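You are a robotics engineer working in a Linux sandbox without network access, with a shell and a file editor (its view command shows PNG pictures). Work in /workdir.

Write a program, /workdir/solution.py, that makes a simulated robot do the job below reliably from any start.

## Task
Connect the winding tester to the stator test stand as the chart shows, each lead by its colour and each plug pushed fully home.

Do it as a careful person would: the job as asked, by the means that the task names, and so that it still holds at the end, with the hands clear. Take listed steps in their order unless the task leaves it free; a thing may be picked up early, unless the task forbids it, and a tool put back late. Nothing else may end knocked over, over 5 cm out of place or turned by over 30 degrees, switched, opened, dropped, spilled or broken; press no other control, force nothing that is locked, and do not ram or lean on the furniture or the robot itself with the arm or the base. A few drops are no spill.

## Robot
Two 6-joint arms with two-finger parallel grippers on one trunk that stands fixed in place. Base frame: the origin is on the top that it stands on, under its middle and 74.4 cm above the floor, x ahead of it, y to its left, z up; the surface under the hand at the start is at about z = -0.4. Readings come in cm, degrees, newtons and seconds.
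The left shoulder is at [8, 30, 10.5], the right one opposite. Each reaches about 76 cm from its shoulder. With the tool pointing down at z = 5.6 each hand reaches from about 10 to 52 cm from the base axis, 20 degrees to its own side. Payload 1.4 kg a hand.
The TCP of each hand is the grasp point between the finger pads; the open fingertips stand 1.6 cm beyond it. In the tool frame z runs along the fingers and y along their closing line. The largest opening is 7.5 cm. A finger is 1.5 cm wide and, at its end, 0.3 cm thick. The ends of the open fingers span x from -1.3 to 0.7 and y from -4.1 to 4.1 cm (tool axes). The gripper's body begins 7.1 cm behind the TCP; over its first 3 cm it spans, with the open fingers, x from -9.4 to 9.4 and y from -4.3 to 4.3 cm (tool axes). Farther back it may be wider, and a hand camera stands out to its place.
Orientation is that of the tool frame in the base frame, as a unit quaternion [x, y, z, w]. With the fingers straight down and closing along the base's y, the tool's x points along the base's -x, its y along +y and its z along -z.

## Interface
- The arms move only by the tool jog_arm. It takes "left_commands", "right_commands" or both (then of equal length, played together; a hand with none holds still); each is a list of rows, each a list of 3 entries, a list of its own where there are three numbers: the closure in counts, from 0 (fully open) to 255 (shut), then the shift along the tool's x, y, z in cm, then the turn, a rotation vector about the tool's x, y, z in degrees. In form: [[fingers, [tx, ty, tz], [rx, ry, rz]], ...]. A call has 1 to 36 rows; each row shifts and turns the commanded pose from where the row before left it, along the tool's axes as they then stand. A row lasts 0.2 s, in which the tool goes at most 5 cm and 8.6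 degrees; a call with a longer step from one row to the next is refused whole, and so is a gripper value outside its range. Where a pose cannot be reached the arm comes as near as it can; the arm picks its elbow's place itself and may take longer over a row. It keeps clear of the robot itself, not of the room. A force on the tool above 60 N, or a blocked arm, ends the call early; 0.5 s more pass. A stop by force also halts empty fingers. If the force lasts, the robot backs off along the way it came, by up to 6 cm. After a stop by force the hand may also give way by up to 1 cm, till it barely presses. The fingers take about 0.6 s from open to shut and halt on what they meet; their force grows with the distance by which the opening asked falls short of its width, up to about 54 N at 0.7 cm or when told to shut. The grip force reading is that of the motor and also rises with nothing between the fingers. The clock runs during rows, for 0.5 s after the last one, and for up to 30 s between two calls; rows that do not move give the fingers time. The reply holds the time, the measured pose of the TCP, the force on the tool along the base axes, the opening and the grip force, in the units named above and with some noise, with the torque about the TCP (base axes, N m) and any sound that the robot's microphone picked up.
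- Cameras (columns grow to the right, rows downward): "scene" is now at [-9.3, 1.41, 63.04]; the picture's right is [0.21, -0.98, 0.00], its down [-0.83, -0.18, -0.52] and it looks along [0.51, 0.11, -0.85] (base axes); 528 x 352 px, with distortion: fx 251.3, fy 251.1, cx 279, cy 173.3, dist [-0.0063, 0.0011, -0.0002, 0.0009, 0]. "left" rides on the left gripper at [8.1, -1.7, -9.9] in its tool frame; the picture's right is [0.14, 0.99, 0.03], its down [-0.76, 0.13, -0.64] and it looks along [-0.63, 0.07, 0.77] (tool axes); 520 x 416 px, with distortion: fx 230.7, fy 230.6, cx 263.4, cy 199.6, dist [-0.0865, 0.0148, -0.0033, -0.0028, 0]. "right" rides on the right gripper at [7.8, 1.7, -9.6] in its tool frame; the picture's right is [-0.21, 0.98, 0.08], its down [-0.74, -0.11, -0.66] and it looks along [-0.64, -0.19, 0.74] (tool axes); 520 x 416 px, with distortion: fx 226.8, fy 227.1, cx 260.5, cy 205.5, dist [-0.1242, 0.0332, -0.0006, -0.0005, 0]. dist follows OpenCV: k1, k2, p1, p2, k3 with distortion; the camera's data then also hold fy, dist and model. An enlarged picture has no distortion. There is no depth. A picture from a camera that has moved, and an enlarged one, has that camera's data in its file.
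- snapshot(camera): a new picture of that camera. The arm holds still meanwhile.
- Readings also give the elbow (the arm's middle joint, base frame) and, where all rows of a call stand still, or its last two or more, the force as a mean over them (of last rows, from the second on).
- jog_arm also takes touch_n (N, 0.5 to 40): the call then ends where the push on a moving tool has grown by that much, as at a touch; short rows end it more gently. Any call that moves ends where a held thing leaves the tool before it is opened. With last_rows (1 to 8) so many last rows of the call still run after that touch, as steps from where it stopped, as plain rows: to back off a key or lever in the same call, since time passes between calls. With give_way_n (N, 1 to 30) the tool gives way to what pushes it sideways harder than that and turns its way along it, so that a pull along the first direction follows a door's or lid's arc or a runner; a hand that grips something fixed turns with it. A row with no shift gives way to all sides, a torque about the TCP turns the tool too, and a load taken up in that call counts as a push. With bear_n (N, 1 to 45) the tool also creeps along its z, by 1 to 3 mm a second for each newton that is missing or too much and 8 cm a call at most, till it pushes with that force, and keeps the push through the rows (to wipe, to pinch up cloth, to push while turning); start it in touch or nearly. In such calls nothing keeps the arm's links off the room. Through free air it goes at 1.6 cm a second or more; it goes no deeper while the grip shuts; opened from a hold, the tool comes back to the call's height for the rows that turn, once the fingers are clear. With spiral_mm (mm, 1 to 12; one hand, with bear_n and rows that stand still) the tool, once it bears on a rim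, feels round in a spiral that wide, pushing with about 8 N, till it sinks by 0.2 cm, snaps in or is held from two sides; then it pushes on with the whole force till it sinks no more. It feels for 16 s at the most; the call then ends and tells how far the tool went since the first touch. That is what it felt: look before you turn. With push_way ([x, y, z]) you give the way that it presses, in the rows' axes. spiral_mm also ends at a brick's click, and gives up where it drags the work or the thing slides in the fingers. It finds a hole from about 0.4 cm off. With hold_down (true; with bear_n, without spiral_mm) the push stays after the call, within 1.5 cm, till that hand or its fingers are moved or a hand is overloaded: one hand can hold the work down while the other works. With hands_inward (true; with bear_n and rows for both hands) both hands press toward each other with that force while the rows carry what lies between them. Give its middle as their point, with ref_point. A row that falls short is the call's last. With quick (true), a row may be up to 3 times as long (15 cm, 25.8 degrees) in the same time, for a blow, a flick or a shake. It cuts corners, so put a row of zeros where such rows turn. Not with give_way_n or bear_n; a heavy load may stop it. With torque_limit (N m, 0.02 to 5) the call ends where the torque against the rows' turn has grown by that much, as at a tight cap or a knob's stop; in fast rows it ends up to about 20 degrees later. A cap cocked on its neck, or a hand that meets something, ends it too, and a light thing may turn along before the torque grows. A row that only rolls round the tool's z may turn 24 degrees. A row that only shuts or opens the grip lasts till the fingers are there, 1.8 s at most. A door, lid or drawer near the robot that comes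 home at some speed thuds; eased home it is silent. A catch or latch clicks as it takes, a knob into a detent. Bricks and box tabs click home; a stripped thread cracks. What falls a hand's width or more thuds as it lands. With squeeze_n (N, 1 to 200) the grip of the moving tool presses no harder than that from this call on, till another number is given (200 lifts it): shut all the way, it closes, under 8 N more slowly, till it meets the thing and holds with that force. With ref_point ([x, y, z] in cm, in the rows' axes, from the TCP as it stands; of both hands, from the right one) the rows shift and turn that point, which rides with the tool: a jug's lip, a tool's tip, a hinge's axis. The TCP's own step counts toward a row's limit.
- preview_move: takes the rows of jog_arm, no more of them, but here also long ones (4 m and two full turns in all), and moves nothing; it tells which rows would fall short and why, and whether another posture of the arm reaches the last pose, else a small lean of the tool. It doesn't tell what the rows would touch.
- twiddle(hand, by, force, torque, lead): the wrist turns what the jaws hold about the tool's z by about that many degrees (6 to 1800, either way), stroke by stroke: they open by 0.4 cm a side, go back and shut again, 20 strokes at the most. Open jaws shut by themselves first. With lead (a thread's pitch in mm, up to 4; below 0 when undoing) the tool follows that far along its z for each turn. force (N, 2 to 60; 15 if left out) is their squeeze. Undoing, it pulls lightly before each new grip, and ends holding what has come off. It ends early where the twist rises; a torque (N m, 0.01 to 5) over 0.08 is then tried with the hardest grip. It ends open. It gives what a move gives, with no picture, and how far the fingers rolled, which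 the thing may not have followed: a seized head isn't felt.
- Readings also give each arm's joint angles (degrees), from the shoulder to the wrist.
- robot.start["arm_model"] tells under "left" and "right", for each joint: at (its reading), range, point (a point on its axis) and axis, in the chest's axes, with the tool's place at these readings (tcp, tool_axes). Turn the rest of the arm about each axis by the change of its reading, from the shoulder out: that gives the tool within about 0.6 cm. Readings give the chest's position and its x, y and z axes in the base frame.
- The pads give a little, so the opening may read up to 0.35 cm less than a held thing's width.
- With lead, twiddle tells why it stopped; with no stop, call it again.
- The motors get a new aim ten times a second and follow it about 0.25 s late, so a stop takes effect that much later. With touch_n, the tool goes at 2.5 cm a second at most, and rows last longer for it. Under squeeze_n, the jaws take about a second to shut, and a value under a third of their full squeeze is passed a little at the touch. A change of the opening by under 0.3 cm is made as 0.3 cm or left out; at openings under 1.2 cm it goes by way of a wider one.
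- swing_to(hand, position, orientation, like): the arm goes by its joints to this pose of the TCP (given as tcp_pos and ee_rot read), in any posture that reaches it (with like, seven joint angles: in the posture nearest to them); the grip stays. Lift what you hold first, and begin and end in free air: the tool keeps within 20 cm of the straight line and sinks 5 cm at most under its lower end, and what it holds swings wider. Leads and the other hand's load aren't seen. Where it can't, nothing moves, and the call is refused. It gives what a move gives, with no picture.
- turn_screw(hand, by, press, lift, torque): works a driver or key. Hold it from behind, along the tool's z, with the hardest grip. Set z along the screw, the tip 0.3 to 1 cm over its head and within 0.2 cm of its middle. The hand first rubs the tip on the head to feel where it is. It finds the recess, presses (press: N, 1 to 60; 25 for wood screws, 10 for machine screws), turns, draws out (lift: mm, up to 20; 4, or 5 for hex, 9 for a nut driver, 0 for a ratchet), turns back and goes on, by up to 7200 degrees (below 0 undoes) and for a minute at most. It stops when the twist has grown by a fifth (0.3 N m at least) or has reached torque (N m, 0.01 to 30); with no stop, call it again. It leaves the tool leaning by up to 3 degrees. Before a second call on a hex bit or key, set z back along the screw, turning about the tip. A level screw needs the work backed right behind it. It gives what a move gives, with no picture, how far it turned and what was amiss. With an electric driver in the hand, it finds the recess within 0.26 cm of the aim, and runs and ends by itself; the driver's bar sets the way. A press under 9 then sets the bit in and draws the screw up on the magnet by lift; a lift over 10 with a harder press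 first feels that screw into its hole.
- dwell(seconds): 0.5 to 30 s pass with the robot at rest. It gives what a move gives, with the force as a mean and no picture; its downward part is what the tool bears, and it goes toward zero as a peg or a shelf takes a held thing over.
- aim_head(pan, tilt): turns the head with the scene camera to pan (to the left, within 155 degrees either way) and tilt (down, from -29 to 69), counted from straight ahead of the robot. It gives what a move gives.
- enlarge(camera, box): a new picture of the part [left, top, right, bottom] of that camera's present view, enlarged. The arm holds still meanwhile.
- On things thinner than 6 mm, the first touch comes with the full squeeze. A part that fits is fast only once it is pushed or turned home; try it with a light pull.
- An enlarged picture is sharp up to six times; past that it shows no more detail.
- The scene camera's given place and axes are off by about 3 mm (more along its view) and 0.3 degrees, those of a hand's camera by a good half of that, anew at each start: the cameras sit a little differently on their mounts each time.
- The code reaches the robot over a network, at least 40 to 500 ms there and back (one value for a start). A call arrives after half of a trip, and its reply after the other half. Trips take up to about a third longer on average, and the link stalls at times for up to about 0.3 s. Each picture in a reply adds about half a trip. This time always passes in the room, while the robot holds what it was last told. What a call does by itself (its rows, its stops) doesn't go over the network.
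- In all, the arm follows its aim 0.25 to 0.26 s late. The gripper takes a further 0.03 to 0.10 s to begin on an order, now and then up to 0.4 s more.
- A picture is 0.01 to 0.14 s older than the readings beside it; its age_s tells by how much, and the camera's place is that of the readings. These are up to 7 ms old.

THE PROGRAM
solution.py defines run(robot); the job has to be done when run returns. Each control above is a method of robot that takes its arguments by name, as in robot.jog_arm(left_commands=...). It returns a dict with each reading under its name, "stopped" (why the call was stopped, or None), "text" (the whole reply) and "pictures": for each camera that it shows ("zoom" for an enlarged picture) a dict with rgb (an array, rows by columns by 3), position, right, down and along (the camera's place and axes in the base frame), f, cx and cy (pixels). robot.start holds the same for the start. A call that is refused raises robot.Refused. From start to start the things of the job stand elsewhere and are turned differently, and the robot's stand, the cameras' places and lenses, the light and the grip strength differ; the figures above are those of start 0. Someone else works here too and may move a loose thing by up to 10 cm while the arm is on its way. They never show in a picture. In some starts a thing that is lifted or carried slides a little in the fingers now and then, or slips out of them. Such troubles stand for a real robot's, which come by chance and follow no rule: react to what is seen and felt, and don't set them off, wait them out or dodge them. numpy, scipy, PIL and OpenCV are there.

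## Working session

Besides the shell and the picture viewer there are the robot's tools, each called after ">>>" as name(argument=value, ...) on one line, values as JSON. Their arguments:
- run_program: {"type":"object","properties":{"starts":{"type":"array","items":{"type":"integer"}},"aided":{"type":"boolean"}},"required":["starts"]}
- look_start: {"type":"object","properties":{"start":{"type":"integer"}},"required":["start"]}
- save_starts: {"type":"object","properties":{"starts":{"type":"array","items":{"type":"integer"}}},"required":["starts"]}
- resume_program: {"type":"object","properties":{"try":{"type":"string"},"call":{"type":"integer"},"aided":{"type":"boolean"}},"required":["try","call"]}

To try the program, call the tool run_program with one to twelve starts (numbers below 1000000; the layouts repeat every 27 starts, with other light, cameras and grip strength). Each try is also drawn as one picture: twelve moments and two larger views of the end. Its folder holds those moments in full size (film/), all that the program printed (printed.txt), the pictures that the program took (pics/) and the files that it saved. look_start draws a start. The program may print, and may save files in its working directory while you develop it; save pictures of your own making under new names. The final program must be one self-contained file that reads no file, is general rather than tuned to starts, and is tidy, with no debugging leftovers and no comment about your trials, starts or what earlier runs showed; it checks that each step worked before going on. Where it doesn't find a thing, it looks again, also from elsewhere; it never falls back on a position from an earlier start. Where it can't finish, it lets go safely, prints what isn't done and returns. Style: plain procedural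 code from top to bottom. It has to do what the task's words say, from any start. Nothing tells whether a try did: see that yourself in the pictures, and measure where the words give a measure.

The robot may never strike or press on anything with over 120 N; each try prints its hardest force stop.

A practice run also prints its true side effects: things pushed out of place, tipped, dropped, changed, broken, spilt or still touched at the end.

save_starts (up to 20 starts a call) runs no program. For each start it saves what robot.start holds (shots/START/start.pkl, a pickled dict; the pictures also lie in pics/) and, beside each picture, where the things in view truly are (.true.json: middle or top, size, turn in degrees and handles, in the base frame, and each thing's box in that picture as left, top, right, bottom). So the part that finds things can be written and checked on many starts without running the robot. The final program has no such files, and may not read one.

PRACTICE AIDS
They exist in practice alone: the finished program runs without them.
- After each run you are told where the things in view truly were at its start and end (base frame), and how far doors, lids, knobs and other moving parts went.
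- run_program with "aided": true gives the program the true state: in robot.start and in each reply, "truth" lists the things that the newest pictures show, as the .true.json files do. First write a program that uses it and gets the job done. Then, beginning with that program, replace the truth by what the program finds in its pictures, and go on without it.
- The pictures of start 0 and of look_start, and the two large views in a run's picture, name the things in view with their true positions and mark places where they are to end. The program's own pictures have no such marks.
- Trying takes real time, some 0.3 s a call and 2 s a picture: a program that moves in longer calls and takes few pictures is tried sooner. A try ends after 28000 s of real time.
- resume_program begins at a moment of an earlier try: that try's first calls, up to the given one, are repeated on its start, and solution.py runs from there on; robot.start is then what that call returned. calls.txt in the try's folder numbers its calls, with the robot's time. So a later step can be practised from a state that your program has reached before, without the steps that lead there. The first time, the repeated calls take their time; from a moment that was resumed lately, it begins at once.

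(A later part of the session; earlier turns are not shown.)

```bash
cd /workdir && cp -r parts /tmp/parts_023 && wc -l parts/* && cat parts/10_head.py && cat parts/40_arms.py
```

```text
  180 parts/10_head.py
  173 parts/20_panels.py
  181 parts/30_plugs.py
  346 parts/40_arms.py
  129 parts/50_looking.py
  205 parts/60_handling.py
  244 parts/70_plugging.py
  180 parts/90_job.py
 1638 total
"""Connect the winding tester to the stator test stand as the chart shows.

Lengths are in cm and angles in degrees. A pose is a pair (position, 3 x 3 axes).
The sizes of the things are nominal; the scale seen at the sockets multiplies them.
"""
import itertools
import re

import cv2
import numpy as np
from scipy import ndimage
from scipy.optimize import least_squares, linear_sum_assignment
from scipy.spatial.distance import cdist
from scipy.spatial.transform import Rotation

HANDS = ("left", "right")
OTHER = {"left": "right", "right": "left"}
SIDE = {"left": 1.0, "right": -1.0}
COLOURS = ("red", "yellow", "blue", "black", "green")
TINTS = {"red": (1.05, -0.1), "yellow": (0.17, -1.2), "blue": (-0.45, 0.55), "green": (-0.8, -0.55)}
UP = np.array([0.0, 0.0, 1.0])

SOCKET_PITCH = 4.445
SOCKET_HEIGHT = 3.89
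DISC_RADIUS = 0.88
DEVICE_WIDTH = 24.0
DEVICE_DEPTH = 13.0
PANEL_HEIGHT = {"tester": 11.2, "stand": 7.4}
STATOR_HEIGHT = 14.6
PLUG_HALF = np.array([1.667, 0.695, 0.695])
PLUG_ROUNDING = 0.3
PIN_LENGTH = 1.76
CABLE_LENGTH = 46.0

FULL_OPENING = 7.5
FINGER_CORNER = np.array([0.5, 0.0, 1.5])
FINGER_SLOPE = ((0, 1.33, 3.1, 4.9, 5.64, 6.2, 6.6), (1.13, 2.43, 4.3, 5.93, 6.9, 8.2, 9.9))
FRICTION = np.array([0.35, 0.8, 0.85, 1.0, 0.55, 0.45])
STIFFNESS = np.radians([80.0, 80.0, 80.0, 10.0, 10.0, 10.0])
ARM_DOUBT = np.array([1.0, 1.0, 1.0, 2.5, 2.0, 2.5, 0.5, 0.4, 0.4, 0.15, 0.15, 0.15, 0.7, 0.7, 0.7])
PARKED = (26.0, 42.0, 25.0)
PLUGGING_TILT = 41.0
PICK_OPENING = 2.6
HOVER = 5.5
SNAG_LAG = 5.0
PULLING_LAG = 16.0
PUSHES = (4, 6, 8, 10, 12, 14, 16, 18, 20, 22, 24, 26, 28, 30, 32, 34)
WIGGLE = ((0, 0), (2.5, 0), (-2.5, 0), (0, 0), (0, 1.5), (0, -1.5), (0, 0))
HOLE_SEARCH = ((0, 0), (0, 0), (0, 0), (0, 0.1), (0, -0.1), (0, 0), (0.12, 0), (-0.12, 0), (0, 0.25), (0, -0.25))

MAP_X = (4.0, 64.0)
MAP_Y = (-56.0, 54.0)
MAP_RES = 10.0
PRINT_RES = 20.0
PIXEL_ORIGIN = 0.5


# ---------------------------------------------------------------- geometry

def unit(v):
    return np.asarray(v, float) / np.linalg.norm(v, axis=-1, keepdims=True)


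def turn(vector):
    return Rotation.from_rotvec(np.radians(vector)).as_matrix()


def turn_vector(axes):
    return np.degrees(Rotation.from_matrix(axes).as_rotvec())


def heading(direction):
    return np.degrees(np.arctan2(direction[1], direction[0]))


def wrap(angle):
    return (angle + 180.0) % 360.0 - 180.0


def chain(outer, inner):
    return outer[0] + outer[1] @ inner[0], outer[1] @ inner[1]


def invert(pose):
    return -pose[1].T @ pose[0], pose[1].T


def place(pose, points):
    return pose[0] + np.asarray(points, float) @ pose[1].T


def nudge(pose, change):
    """The pose shifted along and turned about its own axes."""
    return chain(pose, (np.asarray(change[:3], float), turn(change[3:])))


def gap(pose, goal):
    """Shift and turn, in the outer axes, that lead from the pose to the goal."""
    return np.r_[goal[0] - pose[0], turn_vector(goal[1] @ pose[1].T)]


# ---------------------------------------------------------------- pictures

def as_view(picture):
    axes = np.array([picture["right"], picture["down"], picture["along"]], float).T
    return {"image": np.asarray(picture["rgb"], np.float32),
            "pose": (np.array(picture["position"], float), Rotation.from_matrix(axes).as_matrix()),
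            "f": np.array([picture["f"], picture.get("fy", picture["f"])], float),
            "centre": np.array([picture["cx"], picture["cy"]], float) - PIXEL_ORIGIN,
            "dist": picture.get("dist")}


def project(view, points):
    local = (np.asarray(points, float) - view["pose"][0]) @ view["pose"][1]
    depth = np.maximum(local[..., 2], 1e-3)
    x, y = np.clip(local[..., 0] / depth, -50, 50), np.clip(local[..., 1] / depth, -50, 50)
    if view["dist"] is not None:
        k1, k2, p1, p2, k3 = view["dist"]
        r2 = np.minimum(x * x + y * y, 3.0)
        radial = 1 + r2 * (k1 + r2 * (k2 + r2 * k3))
        x, y = (x * radial + 2 * p1 * x * y + p2 * (r2 + 2 * x * x),
                y * radial + p1 * (r2 + 2 * y * y) + 2 * p2 * x * y)
    return np.stack([x, y], -1) * view["f"] + view["centre"]


def resample(view, points):
    """The picture's colours at a grid of points, and how far inside the picture each lies."""
    pixels = project(view, points).astype(np.float32)
    rows, columns = view["image"].shape[:2]
    inside = np.minimum(pixels, [columns - 1, rows - 1] - pixels).min(-1)
    pixels = np.clip(pixels, -2, max(rows, columns) + 2)
    image = cv2.remap(view["image"], pixels, None, cv2.INTER_CUBIC, borderMode=cv2.BORDER_REPLICATE)
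    return np.clip(image, 0, 255), inside


def sample(image, pixels):
    """Bilinear samples at an array of (column, row) pairs."""
    pixels = np.asarray(pixels, np.float32)
    flat = pixels.reshape(-1, pixels.shape[-2], 2)
    values = cv2.remap(image, flat, None, cv2.INTER_LINEAR, borderMode=cv2.BORDER_REPLICATE)
    return values.reshape(pixels.shape[:-1] + image.shape[2:])


def blur(image, sigma):
    return cv2.GaussianBlur(image, (0, 0), sigma)


def map_points(height):
    x, y = np.meshgrid(np.arange(MAP_X[1], MAP_X[0], -1 / MAP_RES),
                       np.arange(MAP_Y[1], MAP_Y[0], -1 / MAP_RES), indexing="ij")
    return np.stack([x, y, np.full_like(x, height)], -1)


def map_pixels(points):
    points = np.asarray(points, float)
    return np.stack([MAP_Y[1] - points[..., 1], MAP_X[1] - points[..., 0]], -1) * MAP_RES


def table_map(views, height):
    """The pictures laid together on a level plane, as if seen from above."""
    points = map_points(height)
    image = np.zeros(points.shape, np.float32)
    best = np.full(points.shape[:2], -1e9)
    for view in views:
        part, inside = resample(view, points)
        image[inside > best] = part[inside > best]
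        best = np.maximum(best, inside)
    return image, best > 0


def peak_offset(before, at, after):
    """Where the parabola through three samples peaks, counted from the middle one."""
    return np.clip(0.5 * (after - before) / np.maximum(2 * at - before - after, 1e-9), -1, 1)


def circle(count):
    angles = np.arange(count) * 2 * np.pi / count
    return np.stack([np.cos(angles), np.sin(angles)], -1)


# ---------------------------------------------------------------- the arms
# Each arm has the maker's model, in which rows are commanded, and a fitted one,
# which tells where the hand truly is among the things that the head camera has seen.

def read_pose(reply, hand):
    return np.array(reply[f"{hand}_tcp_pos"], float), Rotation.from_quat(reply[f"{hand}_ee_rot"]).as_matrix()


def new_arm(start, hand):
    given = start["arm_model"][hand]
    chest = np.array(start["chest position"], float), np.array(start["chest axes"], float).T
    moving = np.linalg.norm(given["axis"], axis=1) > 0.5
    tool = np.array(given["tcp"], float), Rotation.from_matrix(np.transpose(given["tool_axes"])).as_matrix()
    model = {"at": np.array(given["at"])[moving], "range": np.array(given["range"])[moving],
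             "points": place(chest, given["point"])[moving],
             "axes": unit(np.array(given["axis"])[moving] @ chest[1].T), "tool": chain(chest, tool)}
    return {"model": model, "fitted": model, "moving": moving, "sightings": [],
            "mount": chain(invert(read_pose(start, hand)), as_view(start["pictures"][hand])["pose"]),
            "aim": model["at"], "lead": np.outer([-1, 1], FRICTION), "gauged": False,
            "opening": FULL_OPENING, "held": None, "most_lag": SNAG_LAG}


def link_frames(model, joints):
    """For rows of joint angles: the tool's poses, and each joint's places and axes."""
    joints = np.atleast_2d(joints)
    position, axes = np.zeros((len(joints), 3)), np.eye(3)
    anchors, hinges = [], []
    for axis, point, angles in zip(model["axes"], model["points"], (joints - model["at"]).T):
        anchors.append(position + axes @ point)
        axes = axes @ turn(np.outer(angles, axis))
        hinges.append(axes @ axis)
        position = anchors[-1] - axes @ point
    return chain((position, axes), model["tool"]), np.array(anchors), np.array(hinges)


def forward(model, joints):
    """For rows of joint angles: the tool's positions, its axes, and their change with each joint."""
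    (position, axes), anchors, hinges = link_frames(model, joints)
    shifts = np.radians(np.cross(hinges, position - anchors))
    return position, axes, np.concatenate([shifts, hinges], -1).transpose(1, 2, 0)


def pose_at(model, joints):
    position, axes, _ = forward(model, joints)
    return position[0], axes[0]


def solve(model, poses):
    """Joint angles for a list of tool poses, and how many degrees each keeps from the joints' limits."""
    positions, axes = np.array([pose[0] for pose in poses]), np.array([pose[1] for pose in poses])
    joints = np.tile(model["at"], (len(poses), 1))
    low, high = model["range"].T
    for _ in range(30):
        position, turned, rates = forward(model, joints)
        error = np.c_[positions - position, turn_vector(axes @ turned.transpose(0, 2, 1))]
        if np.abs(error).max() < 1e-3:
            break
        back = rates.transpose(0, 2, 1)
        step = np.linalg.solve(back @ rates + 1e-4 * np.eye(6), back @ error[..., None])[..., 0]
        joints = joints + step / np.maximum(np.abs(step).max(1, keepdims=True) / 20, 1)
        joints = np.c_[np.clip(joints, low, high)[:, :5], wrap(joints[:, 5])]
    room = np.minimum(joints - low, high - joints).min(1)
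    return joints, np.where(np.abs(error).max(1) < 0.05, room, -90.0)


def read_joints(cell, hand):
    """The joint readings, sharpened by the finer reading of the tool's position."""
    arm = cell[hand]
    joints = np.array(cell["reply"][f"{hand}_joint angles"], float)[arm["moving"]]
    position, _, rates = forward(arm["model"], joints)
    return joints + np.linalg.pinv(rates[0, :3]) @ (read_pose(cell["reply"], hand)[0] - position[0])


def tool_pose(cell, hand):
    return pose_at(cell[hand]["fitted"], read_joints(cell, hand))


def hand_axes(yaw, tilt, lean=0.0):
    """Fingers down, their sloping side facing yaw, their tips swung forward by tilt and leftward by lean."""
    return turn([0, 0, yaw]) @ turn([lean, 0, 0]) @ turn([0, 180 - tilt, 0])


def add_sighting(cell, hand, camera):
    """Refits the arm's model to one more sighting of where its camera truly is."""
    arm = cell[hand]
    arm["sightings"].append((read_joints(cell, hand), chain(camera, invert(arm["mount"]))))
    joints, tools = zip(*arm["sightings"])

    def fitted(errors):
        model, shift = arm["model"], errors[6:9]
        return {**model, "at": model["at"] - errors[:6], "points": model["points"] + shift,
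                "tool": nudge((model["tool"][0] + shift, model["tool"][1]), errors[9:])}

    def misfit(errors):
        position, axes, _ = forward(fitted(errors), joints)
        shifts = np.array([tool[0] for tool in tools]) - position
        turns = turn_vector(np.array([tool[1] for tool in tools]) @ axes.transpose(0, 2, 1))
        return np.r_[np.arcsinh(np.r_[shifts / 0.15, turns / 0.4]).ravel(), errors / ARM_DOUBT]

    fit = least_squares(misfit, np.zeros(15))
    note("arm fit", hand, fit.x, fit.cost)  #DBG
    arm["fitted"] = fitted(fit.x)


def rows_through(arm, aims):
    poses = list(zip(*forward(arm["model"], [arm["aim"], *aims])[:2]))
    closure = round(255 * (1 - arm["opening"] / FULL_OPENING))
    steps = [chain(invert(before), after) for before, after in zip(poses, poses[1:])]
    return [[closure, shift.round(6).tolist(), turn_vector(axes).round(6).tolist()] for shift, axes in steps]


def jog(cell, hand, aims):
    """Gives the arm these aims, one a row. False if the robot stopped it or let it fall short."""
    arm = cell[hand]
    for first in range(0, len(aims), 36):
        part = aims[first:first + 36]
        reply = cell["reply"] = cell["robot"].jog_arm(**{f"{hand}_commands": rows_through(arm, part)})
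        cell["snaps"] += "snap" in str(reply.get("heard"))
        for l in [l for l in reply["text"].splitlines() if not l.startswith(("left_", "right_", "chest", "head", "time", "stops so")) and "allow a turn" not in l and "so far" not in l]: note("SAYS", l)  #DBG
        short = re.search(r"out of reach.*?row (\d+)", reply["text"])
        if reply["stopped"]:
            note("STOPPED", hand, reply["stopped"])  #DBG
            for each in HANDS:
                cell[each].update(aim=read_joints(cell, each), gauged=False)
            return False
        if short:
            arm.update(aim=np.mean([arm["aim"], *part][int(short[1]) - 1:int(short[1]) + 1], axis=0), gauged=False)
            return False
        arm["aim"] = part[-1]
    note("    drive", hand[0], len(aims), "q", read_joints(cell, hand).round(), "lead", aims[-1] - read_joints(cell, hand), "tcp", reply[hand + "_tcp_pos"], "F", reply[hand + "_contact_force"], "w", reply[hand + "_width"])  #DBG
    return True


def paced(arm, path, pace):
    """Aims, pace cm apart, that lead from the present one through these joint angles."""
    aims = []
    for first, last in zip([arm["aim"], *path], path):
        position, axes, _ = forward(arm["model"], np.linspace(first, last, 60))
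        turns = np.linalg.norm(turn_vector(axes[1:] @ axes[:-1].transpose(0, 2, 1)), axis=1)
        cost = np.r_[0, np.cumsum(np.maximum(np.linalg.norm(np.diff(position, axis=0), axis=1) / pace,
                                             turns / min(7.5, 3 * pace)) + 1e-9)]
        marks = np.linspace(0, cost[-1], int(np.ceil(cost[-1])) + 1)[1:]
        aims.extend(first + np.outer(np.interp(marks, cost, np.linspace(0, 1, 60)), last - first))
    return aims


def drive(cell, hand, path, pace=3.0, rest=0):
    """Leads the arm's aim through these joint angles and rests some rows. False if the robot stopped it."""
    aims = [cell[hand]["aim"], *paced(cell[hand], path, pace)]
    return jog(cell, hand, aims[1:] + aims[-1:] * rest)


def carry(cell, hand, path, pace):
    """Like drive, in short stages. Where the lead holds the hand back, the hand gives way and stops."""
    arm = cell[hand]
    aims = [arm["aim"], *paced(arm, path, pace)]
    stage = max(round(4.5 / pace), 2)
    for first in range(1, len(aims), stage):
        if not jog(cell, hand, aims[first:first + stage]):
            return False
        if np.abs(arm["aim"] - read_joints(cell, hand)).max() > arm["most_lag"]:
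            note("!! SNAG", (arm["aim"] - read_joints(cell, hand)).round())  #DBG
            jog(cell, hand, aims[max(first - stage - 1, 0):first + stage][::-1])
            return False
    return True


def set_fingers(cell, hand, opening):
    """Opens or shuts the fingers and tells the width that they come to."""
    cell[hand]["opening"] = opening
    drive(cell, hand, [], rest=4)
    return cell["reply"][f"{hand}_width"]


def leads(arm, ways):
    """How far the aim has to run ahead of each joint that is to turn this way (-1, 0 or 1)."""
    return arm["lead"].mean(0) + ways * (arm["lead"][1] - arm["lead"][0]) / 2


def strain(arm, joints, point, force):
    """How far the aim has to lie beyond the joints for a point of the tool to bear on something with this force."""
    _, axes, rates = forward(arm["fitted"], joints)
    return rates[0].T @ np.r_[np.degrees(force), np.cross(axes[0] @ point, force)] / 100 / STIFFNESS


def move(cell, hand, path, pace=3.0):
    """Like drive, but makes up for the joints' friction."""
    corners = np.array([read_joints(cell, hand), *path])
    ways = np.clip(np.diff(corners, axis=0) / 0.3, -1, 1)
    aims = corners + leads(cell[hand], 0.85 * np.r_[ways[:1], ways])
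    return carry(cell, hand, aims, pace) if cell[hand]["held"] else drive(cell, hand, aims, pace, rest=2)


def settle(cell, hand, goal, within, free):
    """Creeps up on these joint angles till no joint leaves the tool off by more than within cm.

    What is left over in free air tells the joints' friction in this posture."""
    arm = cell[hand]
    levers = np.maximum(np.linalg.norm(forward(arm["model"], goal)[2][0, :3], axis=0), 0.1)
    for _ in range(2):
        before = read_joints(cell, hand)
        ways = np.sign(goal - before) * (np.abs(goal - before) * levers > within)
        if not ways.any():
            break
        aim = np.where(ways, goal, before) + leads(arm, ways)
        if not drive(cell, hand, [before + leads(arm, 0), aim], rest=3):
            break
        ahead = aim - read_joints(cell, hand)
        note("  settle", hand, goal - before, "->", goal - read_joints(cell, hand), "lead", ahead)  #DBG
        for row, way in enumerate((-1, 1)):
            learnt = np.clip(ahead, way * FRICTION - 1.0, way * FRICTION + 1.0)
            arm["lead"][row] += np.where(free & (ways == way), 0.8 * (learnt - arm["lead"][row]), 0)


def gauge(cell, hand):
    """Rocks all joints in free air to learn their friction and where the robot's aim lies."""
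    arm = cell[hand]
    middle, rock = arm["aim"], 4.0 * np.array([1, 1, -1, 1, 1, 1])
    behind = []
    for way in (1, -1):
        if not drive(cell, hand, [middle - way * rock / 2, middle + way * rock], pace=1.0, rest=3):
            return
        behind.append(arm["aim"] - read_joints(cell, hand))
    arm.update(aim=arm["aim"] - np.mean(behind, axis=0), gauged=True,
               lead=np.outer([-1, 1], np.abs(behind[0] - behind[1]) / 2))
    note("gauge", hand, np.mean(behind, axis=0), arm["lead"][1])  #DBG


# ---------------------------------------------------------------- keeping clear

def hand_cloud(arm, opening):
    """Points on the fingers, the gripper's body, its motor and its camera, in the tool's frame."""
    points = []
    for up in np.arange(0, 6.7, 1.1):
        ahead = np.interp(up, *FINGER_SLOPE)
        points += [(FINGER_CORNER[0] - along, side * (opening / 2 + 0.3 + 0.33 * up), FINGER_CORNER[2] - up)
                   for along in (0, ahead / 2, ahead) for side in (-1, 1)]
    points += itertools.product((-9.4, -6, -3, 0), (-4.6, 0, 4.6), (-5.5, -9.5))
    points += [(3.3 * x - 4.4, 3.3 * y, z) for x, y in circle(6) for z in (-14, -20)]
    points += list(place(arm["mount"], list(itertools.product((-1.6, 1.6), (-1.6, 1.6), (0, -2.6)))))
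    return np.array(points, float)


def device_boxes(device):
    """Boxes (pose, low corner, high corner) that hold a device and the plugs in it."""
    boxes = [([0, -DEVICE_WIDTH / 2, 0], [DEVICE_DEPTH, DEVICE_WIDTH / 2, PANEL_HEIGHT[device["kind"]]])]
    if device["kind"] == "stand":
        boxes += [([1.0, -10, 0], [DEVICE_DEPTH, 10, 10]), ([3.5, -6.5, 0], [DEVICE_DEPTH, 6.5, STATOR_HEIGHT])]
    for colour in device["plugged"]:
        socket = np.array([0, (2 - device["sockets"][colour]) * SOCKET_PITCH, SOCKET_HEIGHT])
        boxes.append((socket - PLUG_HALF * [2, 1, 1], socket + PLUG_HALF * [0, 1, 1]))
    return [(device["pose"], *((np.array(box) - SOCKET_HEIGHT * UP) * device["scale"])) for box in boxes]


def box_distance(box, points):
    local = place(invert(box[0]), points)
    beyond = np.maximum(box[1] - local, local - box[2])
    return np.linalg.norm(np.maximum(beyond, 0), axis=-1) + np.minimum(beyond.max(-1), 0)


def room_at(cell, points):
    """How far points are from the devices, the trunk and the arms' feet."""
    distances = [box_distance(box, points) for device in cell["devices"].values() for box in device_boxes(device)]
    distances.append(np.linalg.norm(points[..., :2], axis=-1) - 7.0)
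    for hand in HANDS:
        foot = cell[hand]["model"]["points"][0]
        distances.append(np.maximum(np.linalg.norm((points - foot)[..., :2], axis=-1) - 6.5, points[..., 2] - 16))
    return np.min(distances, axis=0)


def arm_cloud(arm, joints, opening):
    """For rows of joint angles, balls (centres and radii) that stand for the links, the hand and its plug."""
    (position, axes), anchors, _ = link_frames(arm["fitted"], joints)
    cloud = hand_cloud(arm, opening)
    if arm["held"]:
        cloud = np.r_[cloud, place(arm["held"], [[PLUG_HALF[0] + PIN_LENGTH, 0, 0]])]
    links = np.concatenate([np.linspace(anchors[2], anchors[3], 8), anchors[4:]]).transpose(1, 0, 2)
    return (np.concatenate([position[:, None] + cloud @ axes.transpose(0, 2, 1), links], axis=1),
            np.r_[np.zeros(len(cloud)), np.linspace(6.5, 4.0, 8), 4.0, 4.0])


def clearance(cell, hand, joints, opening):
    """For rows of joint angles, how near the arm and its plug come to anything but the bench."""
    other = cell[OTHER[hand]]
    centres, radii = arm_cloud(cell[hand], joints, opening)
    beside = arm_cloud(other, read_joints(cell, OTHER[hand]), other["opening"])
    return np.minimum((room_at(cell, centres) - radii).min(1), cloud_gap((centres, radii), beside))


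def cloud_gap(moving, standing):
    """For each posture of one arm, how near it comes to the other, allowing for the space between the balls."""
    return np.array([(cdist(centres, standing[0][0]) - moving[1][:, None] - standing[1]).min() - 2.0
                     for centres in moving[0]])


def shifted(pose, shift):
    return pose[0] + shift, pose[1]


def travel(cell, hand, goal, pace=3.5):
    """Takes the tool to a pose, on the lowest way that keeps clear. False if it didn't get there."""
    arm = cell[hand]
    here, now = tool_pose(cell, hand), read_joints(cell, hand)
    best = -np.inf, None
    for rise, back in ((0, 0), (3, 0), (2, 4), (7, 0), (6, 7), (12, 0), (12, 7), (18, 0)):
        top = min(here[0][2], goal[0][2]) + rise
        vias = [shifted(pose, [-back, 0, max(top - pose[0][2], 0)]) for pose in (here, goal)] if rise else []
        path, room = solve(arm["fitted"], vias + [goal])
        if room.min() < 0:
            continue
        fine = np.concatenate([np.linspace(first, last, 25) for first, last in zip([now, *path], path)])
        clear = clearance(cell, hand, fine, arm["opening"])
        heights = forward(arm["fitted"], fine)[0][:, 2]
        spare = min(clear.min() - min(2.5, clear[0], clear[-1]),
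                    heights.min() - min(cell["table"] + 6, heights[0], heights[-1]))
        if spare > best[0]:
            best = spare, path
        if spare > -0.3:
            break
    note("  travel", hand, best[0], rise, room.min(), goal[0])  #DBG
    return best[0] > -2.0 and move(cell, hand, best[1], pace)


def glide(cell, hand, goal, pace=1.5, within=None):
    """Takes the tool to a pose in a straight line. False if it didn't get there."""
    here = tool_pose(cell, hand)
    change = gap(here, goal)
    count = int(max(np.linalg.norm(change[:3]) / 5, np.linalg.norm(change[3:]) / 10)) + 1
    path, room = solve(cell[hand]["fitted"], [(here[0] + share * change[:3], turn(share * change[3:]) @ here[1])
                                              for share in np.arange(1, count + 1) / count])
    if room.min() < 0 or not move(cell, hand, path, pace):
        return False
    if within:
        settle(cell, hand, path[-1], within, goal[0][2] > cell["table"] + 3)
    return True


def park(cell, hand):
    """Takes a hand up and out of the head camera's view of the work."""
    goal = np.array(PARKED) * [1, SIDE[hand], 1], hand_axes(30 * SIDE[hand], 35)
    if np.linalg.norm(tool_pose(cell, hand)[0] - goal[0]) > 5:
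        travel(cell, hand, goal, 4.5)
    if not cell[hand]["gauged"]:
        gauge(cell, hand)
```

```bash
cd /workdir && cat parts/70_plugging.py
```

```text
# ---------------------------------------------------------------- plugging in
# A tip is the place of the pin's end, counted from the socket's mouth in the panel's axes.

def pin_end(cell):
    return np.array([(PLUG_HALF[0] + PIN_LENGTH) * cell["scale"], 0.0, 0.0])


def tool_for(cell, hand, mouth, tip):
    """The tool's pose that holds the plug square to the panel with its pin's end at tip."""
    return chain(chain(mouth, (tip - pin_end(cell), np.eye(3))), invert(cell[hand]["held"]))


def joints_for(cell, hand, mouth, tip):
    return solve(cell[hand]["fitted"], [tool_for(cell, hand, mouth, tip)])[0][0]


def sight_socket(cell, hand, device, colour):
    """The pose of the socket's mouth and the held plug's tip, as the hand's camera sees them."""
    panel = sight_panel(cell, hand, device)
    if not panel:
        return None, None
    mouth = socket_pose(device, colour, panel)
    return mouth, place(chain(invert(mouth), chain(tool_pose(cell, hand), cell[hand]["held"])), pin_end(cell))


def socket_pose(device, colour, panel):
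    return chain(panel, (socket_places(device)[device["sockets"][colour]], np.eye(3)))


def measure_held(cell, hand, colour):
    """Measures where the plug sits in the fingers. False if it doesn't sit as it was taken."""
    arm, tool = cell[hand], tool_pose(cell, hand)
    guess = chain(tool, arm["held"])
    view = close_up(cell, hand, guess[0], 5)
    pose, quality = fit_plug(cell, view, colour, guess, [0.4, 0.3, 0.3, 0.3, 0.05, 0.05], 0.6)
    note("held", colour, chain(invert(guess), pose)[0], quality)  #DBG
    if quality > 0.2:
        arm["held"] = chain(invert(tool), fit_pitch(cell, view, pose, 4.0))
    return holds_plug(cell, hand) and quality > 0.2


def inward_rates(arm, joints, mouth):
    """How many degrees each joint turns for a cm that the plug goes in."""
    return np.linalg.solve(forward(arm["fitted"], joints)[2][0], np.r_[mouth[1][:, 0], 0, 0, 0])


def run_up(cell, hand, mouth, tip, ways):
    """Backs off and brings the pin's end to tip, each joint turning the way it will turn going in."""
    arm, goal = cell[hand], joints_for(cell, hand, mouth, tip)
    back = goal - ways * np.maximum(0.6 * np.abs(inward_rates(arm, goal, mouth)), 0.7)
    path = [read_joints(cell, hand) + leads(arm, -ways), back + leads(arm, -ways), back + leads(arm, ways)]
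    return drive(cell, hand, path + list(np.linspace(back, goal, 4)[1:] + leads(arm, ways)), 1.5, rest=1)


def shove(cell, hand, mouth, tip, force, down):
    """Pushes the plug on with this force and wiggles it, so that the pin doesn't bind.

    Bearing down on it as well keeps the device from sliding on the bench."""
    arm, tip = cell[hand], tip + [0.15, 0, 0]
    pivot = chain(mouth, (tip - [max(tip[0] / 2, 0.2), 0, 0], np.eye(3)))
    tool = chain(invert(pivot), tool_for(cell, hand, mouth, tip))
    path, _ = solve(arm["fitted"], [chain(nudge(pivot, [0, 0, 0, 0, pitch, yaw]), tool) for pitch, yaw in WIGGLE])
    load = strain(arm, path[0], invert(tool)[0], mouth[1] @ [force, 0, -down])
    return drive(cell, hand, path + load + leads(arm, np.sign(inward_rates(arm, path[0], mouth))), 0.6, rest=1)


def find_hole(cell, hand, device, colour, mouth):
    """Feeds the pin into the socket, drawing back after each miss. A pin that is in doesn't slip when borne down."""
    arm = cell[hand]
    ways = np.sign(inward_rates(arm, joints_for(cell, hand, mouth, np.zeros(3)), mouth))
    trim, across = np.zeros(3), np.array([0, 1, 1])
    for aside, up in HOLE_SEARCH:
        wanted = np.array([-0.85, aside, up + 0.1])
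        for _ in range(4):
            if not run_up(cell, hand, mouth, wanted + trim, ways):
                return False
            mouth, tip = sight_socket(cell, hand, device, colour)
            if not mouth:
                return False
            note("line", tip - wanted)  #DBG
            trim -= (0.9 if np.linalg.norm(tip - wanted) > 0.35 else 0.55) * (tip - wanted)
            if np.linalg.norm((tip - wanted) * across) < 0.14:
                break
        drive(cell, hand, [joints_for(cell, hand, mouth, wanted + trim + [1.3, 0, 0]) + leads(arm, ways)], 0.25, rest=1)
        for force, down in ((2.5, 0.0), (3.5, 4.0), (0, 0)):
            mouth, tip = sight_socket(cell, hand, device, colour)
            if not mouth:
                return False
            note("FED", colour, device["kind"], "wanted", wanted, "tip", tip, "next", force, down)  #DBG
            astray = np.linalg.norm((tip - wanted) * across)
            if astray > 0.35:
                break
            if tip[0] > 0.25 or not force and astray < 0.2 and tip[0] > -0.15:
                return True
            if force and not shove(cell, hand, mouth, tip, force, down):
                return False
        trim -= 0.3 * np.clip(tip - wanted, -0.3, 0.3) * across
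    return False


def choose_hold(cell, hand, device, colour, working):
    """Merit and pose for this hand's shut fingers on the device's top, beside the other arm's working joints."""
    arm, side = cell[hand], SIDE[hand]
    across = socket_places(device)[device["sockets"][colour], 1] / device["scale"]
    tops = {"stand": [(9, 0, STATOR_HEIGHT)],
            "tester": [(x, share * across, PANEL_HEIGHT["tester"]) for x in (7, 10) for share in (0, 0.9)]}[device["kind"]]
    tops = place(device["pose"], (np.array(tops) - SOCKET_HEIGHT * UP) * device["scale"])
    outward = heading(tops[0] - arm["model"]["points"][0])
    tools = [(top - axes @ FINGER_CORNER, axes) for top in tops for axes in (
        hand_axes(outward - side * yaw, tilt) @ turn([0, 0, spin])
        for yaw, tilt, spin in itertools.product(range(-10, 61, 10), range(20, 81, 6), (-60, -30, 0, 30, 60)))]
    joints, room = solve(arm["fitted"], tools + [shifted(tool, 3 * UP) for tool in tools])
    centres, radii = arm_cloud(arm, joints[:len(tools)], 0.0)
    apart = cloud_gap((centres, radii), arm_cloud(cell[OTHER[hand]], working, 2 * PLUG_HALF[1]))
    tips = np.array([tool[0] for tool in tools])
    clear = (room_at(cell, centres) - radii + 9 * (np.linalg.norm(centres - tips[:, None], axis=-1) < 4)).min(1)
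    merits = (np.min([apart / 3.5, (room.reshape(2, -1).min(0) - 5) / 15, clear / 1.2], axis=0).clip(max=1)
              - 0.4 * np.array([tool[1][2, 2] for tool in tools]))
    note("hold", hand, merits.max(), "apart", apart[merits.argmax()], "clear", clear[merits.argmax()], joints[merits.argmax()].round())  #DBG
    return merits.max(), tools[merits.argmax()]


def plugging_hand(cell, device, colour):
    """The hand that is to plug this lead in, so that the other can hold the device."""
    mouth = socket_pose(device, colour, device["pose"])
    tools = [chain(chain(mouth, ([-back, 0, 0], np.eye(3))), plugging_grip(cell)) for back in (6, 1.5, -3)]
    merits = {}
    for hand in HANDS:
        joints, room = solve(cell[hand]["fitted"], tools)
        merits[hand] = (min(choose_hold(cell, OTHER[hand], device, colour, joints[1])[0], room.min() / 12, 1)
                        - np.linalg.norm(mouth[0] - cell[hand]["model"]["points"][0]) / 100)
    note("hands", colour, device["kind"], merits)  #DBG
    return max(HANDS, key=merits.get)


def relax(cell, hand):
    return drive(cell, hand, [read_joints(cell, hand) + leads(cell[hand], 0)], 2.0, rest=1)


def push(cell, hand, device, colour, forces, bearing):
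    """Pushes ever harder, bearing down with a share of the force, till the plug snaps home (True) or the device slides."""
    snaps = cell["snaps"]
    mouth, tip = sight_socket(cell, hand, device, colour)
    for before, force in zip((0, *forces), forces):
        down = max(min(bearing * force, 16 * bearing), 1.3 * (force - 20))
        was = mouth
        if not mouth or not shove(cell, hand, mouth, tip, force, down):
            break
        mouth, tip = sight_socket(cell, hand, device, colour)
        if not mouth:
            break
        note("PUSH", colour, device["kind"], force, tip, gap(was, mouth)[[0, 1, 5]], turn_vector(mouth[1].T @ chain(tool_pose(cell, hand), cell[hand]["held"])[1]).round(1))  #DBG
        if cell["snaps"] > snaps:
            note("SNAP", colour, device["kind"], force)  #DBG
            shove(cell, hand, mouth, tip, 0.75 * force, down)
            break
        if (mouth[0] - was[0]) @ was[1][:, 0] > 0.2 + 0.04 * (force - before):
            note("!! slid", force, round((mouth[0] - was[0]) @ was[1][:, 0], 1))  #DBG
            device["slides_at"] = min(device["slides_at"], force)
            break
        if tip[0] > PIN_LENGTH + 0.4:
            note("!! fingers slipped", force)  #DBG
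            break
    relax(cell, hand)
    return cell["snaps"] > snaps


def press_home(cell, hand, device, colour):
    """Pushes the plug till it snaps home. If the device gives way, the other hand holds it down."""
    alone = [force for force in PUSHES if force < min(device["slides_at"] - 1, 25)]
    if push(cell, hand, device, colour, alone, 0.8):
        return True
    other, home = OTHER[hand], False
    merit, hold = choose_hold(cell, other, device, colour, read_joints(cell, hand))
    cell[other]["opening"] = 0.0
    if merit < 0.3 or not travel(cell, other, shifted(hold, 3 * UP)):
        note("!! no hold", merit)  #DBG
        home = push(cell, hand, device, colour, PUSHES[3:-3], 1.3)
    else:
        if glide(cell, other, shifted(hold, -0.9 * UP), 0.7):
            joints = read_joints(cell, other)
            load = strain(cell[other], joints, FINGER_CORNER, device["pose"][1] @ [-4, 0, -22])
            note("touch", tool_pose(cell, other)[0] - hold[0], hold[0], load)  #DBG
            load *= min(20 / np.abs(load).max(), 1)
            if drive(cell, other, [joints + leads(cell[other], 0) + load], 1.0, rest=1):
                note("press", tool_pose(cell, other)[0] - hold[0], cell["reply"][other + "_contact_force"])  #DBG
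                home = push(cell, hand, device, colour, PUSHES[max(len(alone) - 4, 0):], 0.4)
            note("after", tool_pose(cell, other)[0] - hold[0])  #DBG
            relax(cell, other)
        glide(cell, other, shifted(tool_pose(cell, other), 3 * UP))
    park(cell, other)
    return home


def leave_socket(cell, hand, device):
    relax(cell, hand)
    set_fingers(cell, hand, PICK_OPENING)
    cell[hand]["held"] = None
    glide(cell, hand, shifted(tool_pose(cell, hand), device["pose"][1] @ [-2.5, 0, 4.5]))


def plug_in(cell, hand, device, colour):
    """Takes the held plug to its socket and pushes it in. False if it isn't home."""
    before = shifted(tool_for(cell, hand, socket_pose(device, colour, device["pose"]), np.array([-2.0, 0, 0])), 2.5 * UP)
    if not travel(cell, hand, before, 2.5) or not measure_held(cell, hand, colour):
        return False
    mouth, _ = sight_socket(cell, hand, device, colour)
    snaps = cell["snaps"]
    if not (mouth and glide(cell, hand, tool_for(cell, hand, mouth, np.array([-1.3, 0, 0])), 1.0)
            and find_hole(cell, hand, device, colour, mouth)):
        relax(cell, hand)
        glide(cell, hand, shifted(tool_pose(cell, hand), -1.5 * device["pose"][1][:, 0]))
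        glide(cell, hand, before)
        return False
    device["plugged"][colour] = cell["snaps"] > snaps or press_home(cell, hand, device, colour)
    note("PLUGGED", colour, device["kind"], device["plugged"][colour])  #DBG
    leave_socket(cell, hand, device)
    return device["plugged"][colour]


def press_again(cell, hand, device, colour):
    """Takes a new grip on a plug that stands out of its socket and pushes it in. False if it isn't home."""
    arm = cell[hand]
    plug = np.array([1.0, 0, 0]) - pin_end(cell), np.eye(3)
    grip = chain(plug, plugging_grip(cell))
    arm["opening"] = PICK_OPENING
    note("== AGAIN", colour, device["kind"])  #DBG
    if not travel(cell, hand, chain(socket_pose(device, colour, device["pose"]), shifted(grip, [-2.5, 0, 4.5]))):
        return False
    for shift in ([-0.5, 0, 2.0], [0, 0, 0]):
        panel = sight_panel(cell, hand, device)
        if not panel or not glide(cell, hand, chain(socket_pose(device, colour, panel), shifted(grip, shift)), 1.0, 0.12):
            break
    else:
        set_fingers(cell, hand, 0.0)
        panel = sight_panel(cell, hand, device)
        if panel and holds_plug(cell, hand):
            arm["held"] = chain(invert(tool_pose(cell, hand)), chain(socket_pose(device, colour, panel), plug))
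            device["plugged"][colour] = press_home(cell, hand, device, colour)
    note("PLUGGED", colour, device["kind"], device["plugged"][colour])  #DBG
    leave_socket(cell, hand, device)
    return device["plugged"][colour]
```

```bash
cd /workdir && cat parts/90_job.py && cat dev/prelude.py && cat dev/build.py
```

```text
# ---------------------------------------------------------------- the job

def standing_out(cell, device, colour, view):
    """How far a plug stands out of its socket in a view of the panel, or None if it isn't there."""
    home = socket_places(device)[device["sockets"][colour]] - [PLUG_HALF[0] * cell["scale"], 0, 0], np.eye(3)
    pose, quality = max((fit_plug(cell, view, colour, shifted(home, [-out, 0, 0]), [0.4, 0.03, 0.01, 8, 0.5, 0.5], 0.2,
                                  front=0.3) for out in (0.0, 0.5, 1.0)), key=lambda fit: fit[1])
    note("seat", device["kind"], colour, device["plugged"][colour], home[0][0] - pose[0][0], quality)  #DBG
    return home[0][0] - pose[0][0] if quality > 0.12 else None


def look_round(cell):
    """With the hands out of the way, sees where the devices and the leads now are."""
    for hand in HANDS:
        park(cell, hand)
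    for device in cell["devices"].values():
        view = follow_device(cell, device)
        for colour, home in list(device["plugged"].items()) if view else ():
            out = standing_out(cell, device, colour, view)
            if out is None and not home:
                del device["plugged"][colour]
    map_leads(cell)


def open_devices(cell, colour):
    """The devices that still lack this lead, from left to right."""
    return sorted((device for device in cell["devices"].values() if colour not in device["plugged"]),
                  key=lambda device: -device["pose"][0][1])


def unfinished(cell, colour):
    return [device for device in cell["devices"].values() if not device["plugged"].get(colour)]


def pinned_lead(cell):
    """Colour and plugs of a lead that runs under a device, and that device; None if there's none."""
    for colour, device in itertools.product(COLOURS, cell["devices"].values()):
        def runs_under(plugs):
            return len(plugs) == 2 and box_distance(
                device_boxes(device)[0], np.linspace(plugs[0][0], plugs[1][0], 200) + 3 * UP).min() < 0

        if runs_under([pose for _, pose in likely_plugs(cell, colour)[:2]]):
            plugs = loose_plugs(cell, colour, 2)
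            if runs_under(plugs):
                return colour, plugs, device
    return None


def pull_free(cell, colour, plugs, device):
    """Peels a lead out from under the front of a device, by the plug that lies farthest back."""
    for plug in sorted(plugs, key=lambda plug: -place(invert(device["pose"]), plug[0])[0]):
        option = choose_grip(cell, HANDS[int(plug[0][1] < 0)], colour, plug)
        if not option:
            continue
        _, hand, grip = option
        note("== FREE", colour, hand)  #DBG
        local = place(invert(device["pose"]), plug[0])
        if take(cell, hand, colour, plug, grip):
            corner = place(device["pose"], [0, -np.sign(local[1]) * DEVICE_WIDTH / 2, local[2]])
            positions, axes, cost = free_spots(cell, colour, plug)
            short = np.linalg.norm(plug[0] - corner) + 4 - np.linalg.norm(positions - corner, axis=1)
            ahead = place(invert(device["pose"]), positions)[:, 0] + 15
            spots = positions, axes, cost + np.maximum(short, 0) + np.maximum(ahead, 0)
            spot = choose_spot(cell, hand, spots, hand, [grip], 0)
            cell[hand]["most_lag"] = PULLING_LAG
            out = device["pose"][1] @ [min(-6 - local[0], 0), np.sign(local[1]), 1.8]
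            if spot and glide(cell, hand, shifted(tool_pose(cell, hand), out)):
                set_down(cell, hand, spot)
            cell[hand]["most_lag"] = SNAG_LAG
            relax(cell, hand)
        let_go(cell, hand)
        return


def next_lead(cell, setbacks, layings):
    """The lead to go on with: a begun one first, then the one nearest to the devices."""
    def rank(colour):
        count = len(open_devices(cell, colour))
        ahead = [max(place(invert(device["pose"]), pose[0])[0] for device in cell["devices"].values()) + pose[0][0]
                 for _, pose in likely_plugs(cell, colour)[:count]]
        return setbacks[colour] // 3, count, not layings[colour], -max(ahead, default=0)

    return min((colour for colour in COLOURS if unfinished(cell, colour) and setbacks[colour] < 9),
               key=rank, default=None)


def plan_end(cell, device, colour, plug):
    """Merit, picking hand, grip and plugging hand for one end of a lead. The grip is None for the plugging grip."""
    plugger = plugging_hand(cell, device, colour)
    if ready_to_plug(cell, plugger, colour, plug):
        return np.inf, plugger, None, plugger
    return *(choose_grip(cell, plugger, colour, plug) or (-np.inf, None, None)), plugger


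def advance_lead(cell, colour, layings):
    """Plugs one end of a lead in, or lays it ready for that. False if neither came off."""
    for device in unfinished(cell, colour):
        if colour in device["plugged"]:
            return press_again(cell, plugging_hand(cell, device, colour), device, colour)
    devices = open_devices(cell, colour)
    plugs = sorted(loose_plugs(cell, colour, len(devices)), key=lambda plug: -plug[0][1])
    if len(plugs) < len(devices):
        devices = [min(devices, key=lambda device: abs(device["pose"][0][1] - plug[0][1])) for plug in plugs]
    plans = [(*plan_end(cell, device, colour, plug), device, plug) for device, plug in zip(devices, plugs)]
    _, hand, grip, plugger, device, plug = max(plans, key=lambda plan: plan[0], default=[None] * 6)
    if not hand:
        note("!! no way", colour, len(plugs))  #DBG
        return False
    note("== PLUG", colour, device["kind"], hand, plugger, "direct" if not grip else "flip" if grip[1][1, 1] < 0 else "fwd")  #DBG
    done = False
    plug = take(cell, hand, colour, plug, grip or plugging_grip(cell))
    if plug:
        slip_out(cell, hand, colour, plug)
    ready = plug and lift(cell, hand)
    if ready and grip:
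        spots = free_spots(cell, colour, plug)
        spot = hand == plugger and grip[1][1, 1] > 0 and choose_spot(cell, hand, spots, hand, [plugging_grip(cell)], 0)
        ready = spot and set_down(cell, hand, spot) and regrip(cell, hand, colour) and lift(cell, hand)
        if not spot:
            grips = [plugging_grip(cell), grip_pose(cell, hand_axes(0, 14), 0.0, 0.45)]
            spring = np.sign(heading(plug[1][:, 0])) * min(20 + 12 * layings[colour], 50)
            spot = choose_spot(cell, hand, spots, plugger, grips, spring)
            layings[colour] += 1
            done = spot and set_down(cell, hand, spot) and layings[colour] < 3
            note("!! laid")  #DBG
    if ready:
        layings[colour] = 0
        done = plug_in(cell, hand, device, colour)
    let_go(cell, hand)
    return done


def learn_work_place(cell):
    """Finds the devices and learns where the hands truly are. False if that fails."""
    cell["devices"] = {}
    if not survey_devices(cell, scan_bench(cell)):
        return False
    cell["devices"]["tester"].update(sockets=dict(zip(COLOURS, range(5))))
    cell["devices"]["stand"].update(sockets=dict(zip(COLOURS, (1, 2, 3, 4, 0))))
    for hand in HANDS:
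        cell[hand]["sightings"] = []
        calibrate(cell, hand)
        park(cell, hand)
    return True


def run(robot):
    cell = {"robot": robot, "reply": robot.start, "table": -0.55, "devices": {}, "snaps": 0,
            "lenses": {camera: as_view(picture) for camera, picture in robot.start["pictures"].items()}}
    for hand in HANDS:
        cell[hand] = new_arm(robot.start, hand)
    for hand in HANDS:
        park(cell, hand)
    robot.aim_head(pan=0, tilt=55)
    snapshot(cell, "scene")
    learn_work_place(cell)
    for count in range(4):
        look_round(cell)
        pinned = pinned_lead(cell)
        if not pinned:
            break
        pull_free(cell, *pinned)
    if count:
        learn_work_place(cell)
    work(cell)


def work(cell):
    setbacks, layings = dict.fromkeys(COLOURS, 0), dict.fromkeys(COLOURS, 0)
    while True:
        if checkpoint(cell) or sum(setbacks.values()) > 6: break  #DBG
        look_round(cell)
        colour = next_lead(cell, setbacks, layings)
        if not colour:
            break
        if not advance_lead(cell, colour, layings):
            note("SETBACK", colour)  #DBG
            setbacks[colour] += 1


import pickle as _pk, time as _tm, traceback as _tb
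np.set_printoptions(precision=2,suppress=True,linewidth=250)
STAT={'calls':0,'pics':0}; _KEPT=[]; _ST={'t':0.0,'truth':{}}
def _fmt(a): return f'{a:.2f}' if isinstance(a,(float,np.floating)) else str(a)
def note(*a):
    _ST['f'].write(f"[{STAT['calls']} {_ST['t']:.0f}s] "+' '.join(_fmt(x) for x in a)+'\n'); _ST['f'].flush()
def _slim(x):
    if isinstance(x,dict): return {k:_slim(v) for k,v in x.items() if k!='image'}
    return x
def keep(kind,**k): _KEPT.append(dict(_slim(k),kind=kind,call=STAT['calls']))
class _Proxy:
    def __init__(s,r): s._r=r; s.start=r.start; s.Refused=r.Refused
    def __getattr__(s,n):
        def f(**k):
            STAT['calls']+=1
            o=getattr(s._r,n)(**k); _ST['t']=o.get('time_s',_ST['t'])
            STAT['pics']+=bool(o.get('pictures'))
            T=o.get('truth')
            if T and o.get('pictures'): _ST['truth']=T['things'] if isinstance(T,dict) else T
            return o
        return f
_run=run
def run(robot):
    _ST['f']=open('log.txt','w'); t=_tm.time()
    try: _run(_Proxy(robot))
    except Exception: note(_tb.format_exc()); print(_tb.format_exc()[-600:])
    note('END real',_tm.time()-t,'cpu',_tm.process_time())
    _pk.dump(_KEPT,open('kept.pkl','wb'))
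MAXR=[99]
def checkpoint(cell):
    STAT['round']=STAT.get('round',0)+1
    note('#### ROUND',STAT['round'],{k:d['plugged'] for k,d in cell['devices'].items()})
    _pk.dump({k:v for k,v in cell.items() if k not in('robot','maps')},open(f"cell_{STAT['calls']}.pkl",'wb'))
    return STAT['round']>MAXR[0]
def keep_map(image): cv2.imwrite(f"map_{STAT['calls']:04d}.jpg",image[...,::-1].astype(np.uint8))
def amend(**k): _KEPT[-1].update(k)
ONLY=[]; FIRST=[]
import sys,glob
# build.py [final | dev] [file.py ...] ["python line" ...]
args=sys.argv[1:]
s=''.join(open(f).read() for f in sorted(glob.glob('/workdir/parts/*.py')))
if 'final' in args: s=''.join(l for l in s.splitlines(True) if not l.rstrip().endswith('#DBG')).rstrip()+'\n'
else:
    s+=''.join(open(f).read() for f in args if f.endswith('.py'))
    s+=open('/workdir/dev/prelude.py').read()
    s+=''.join(a+'\n' for a in args if '=' in a)
compile(s,'solution.py','exec'); open('/workdir/solution.py','w').write(s); print(args,len(s.splitlines()),'lines')
```

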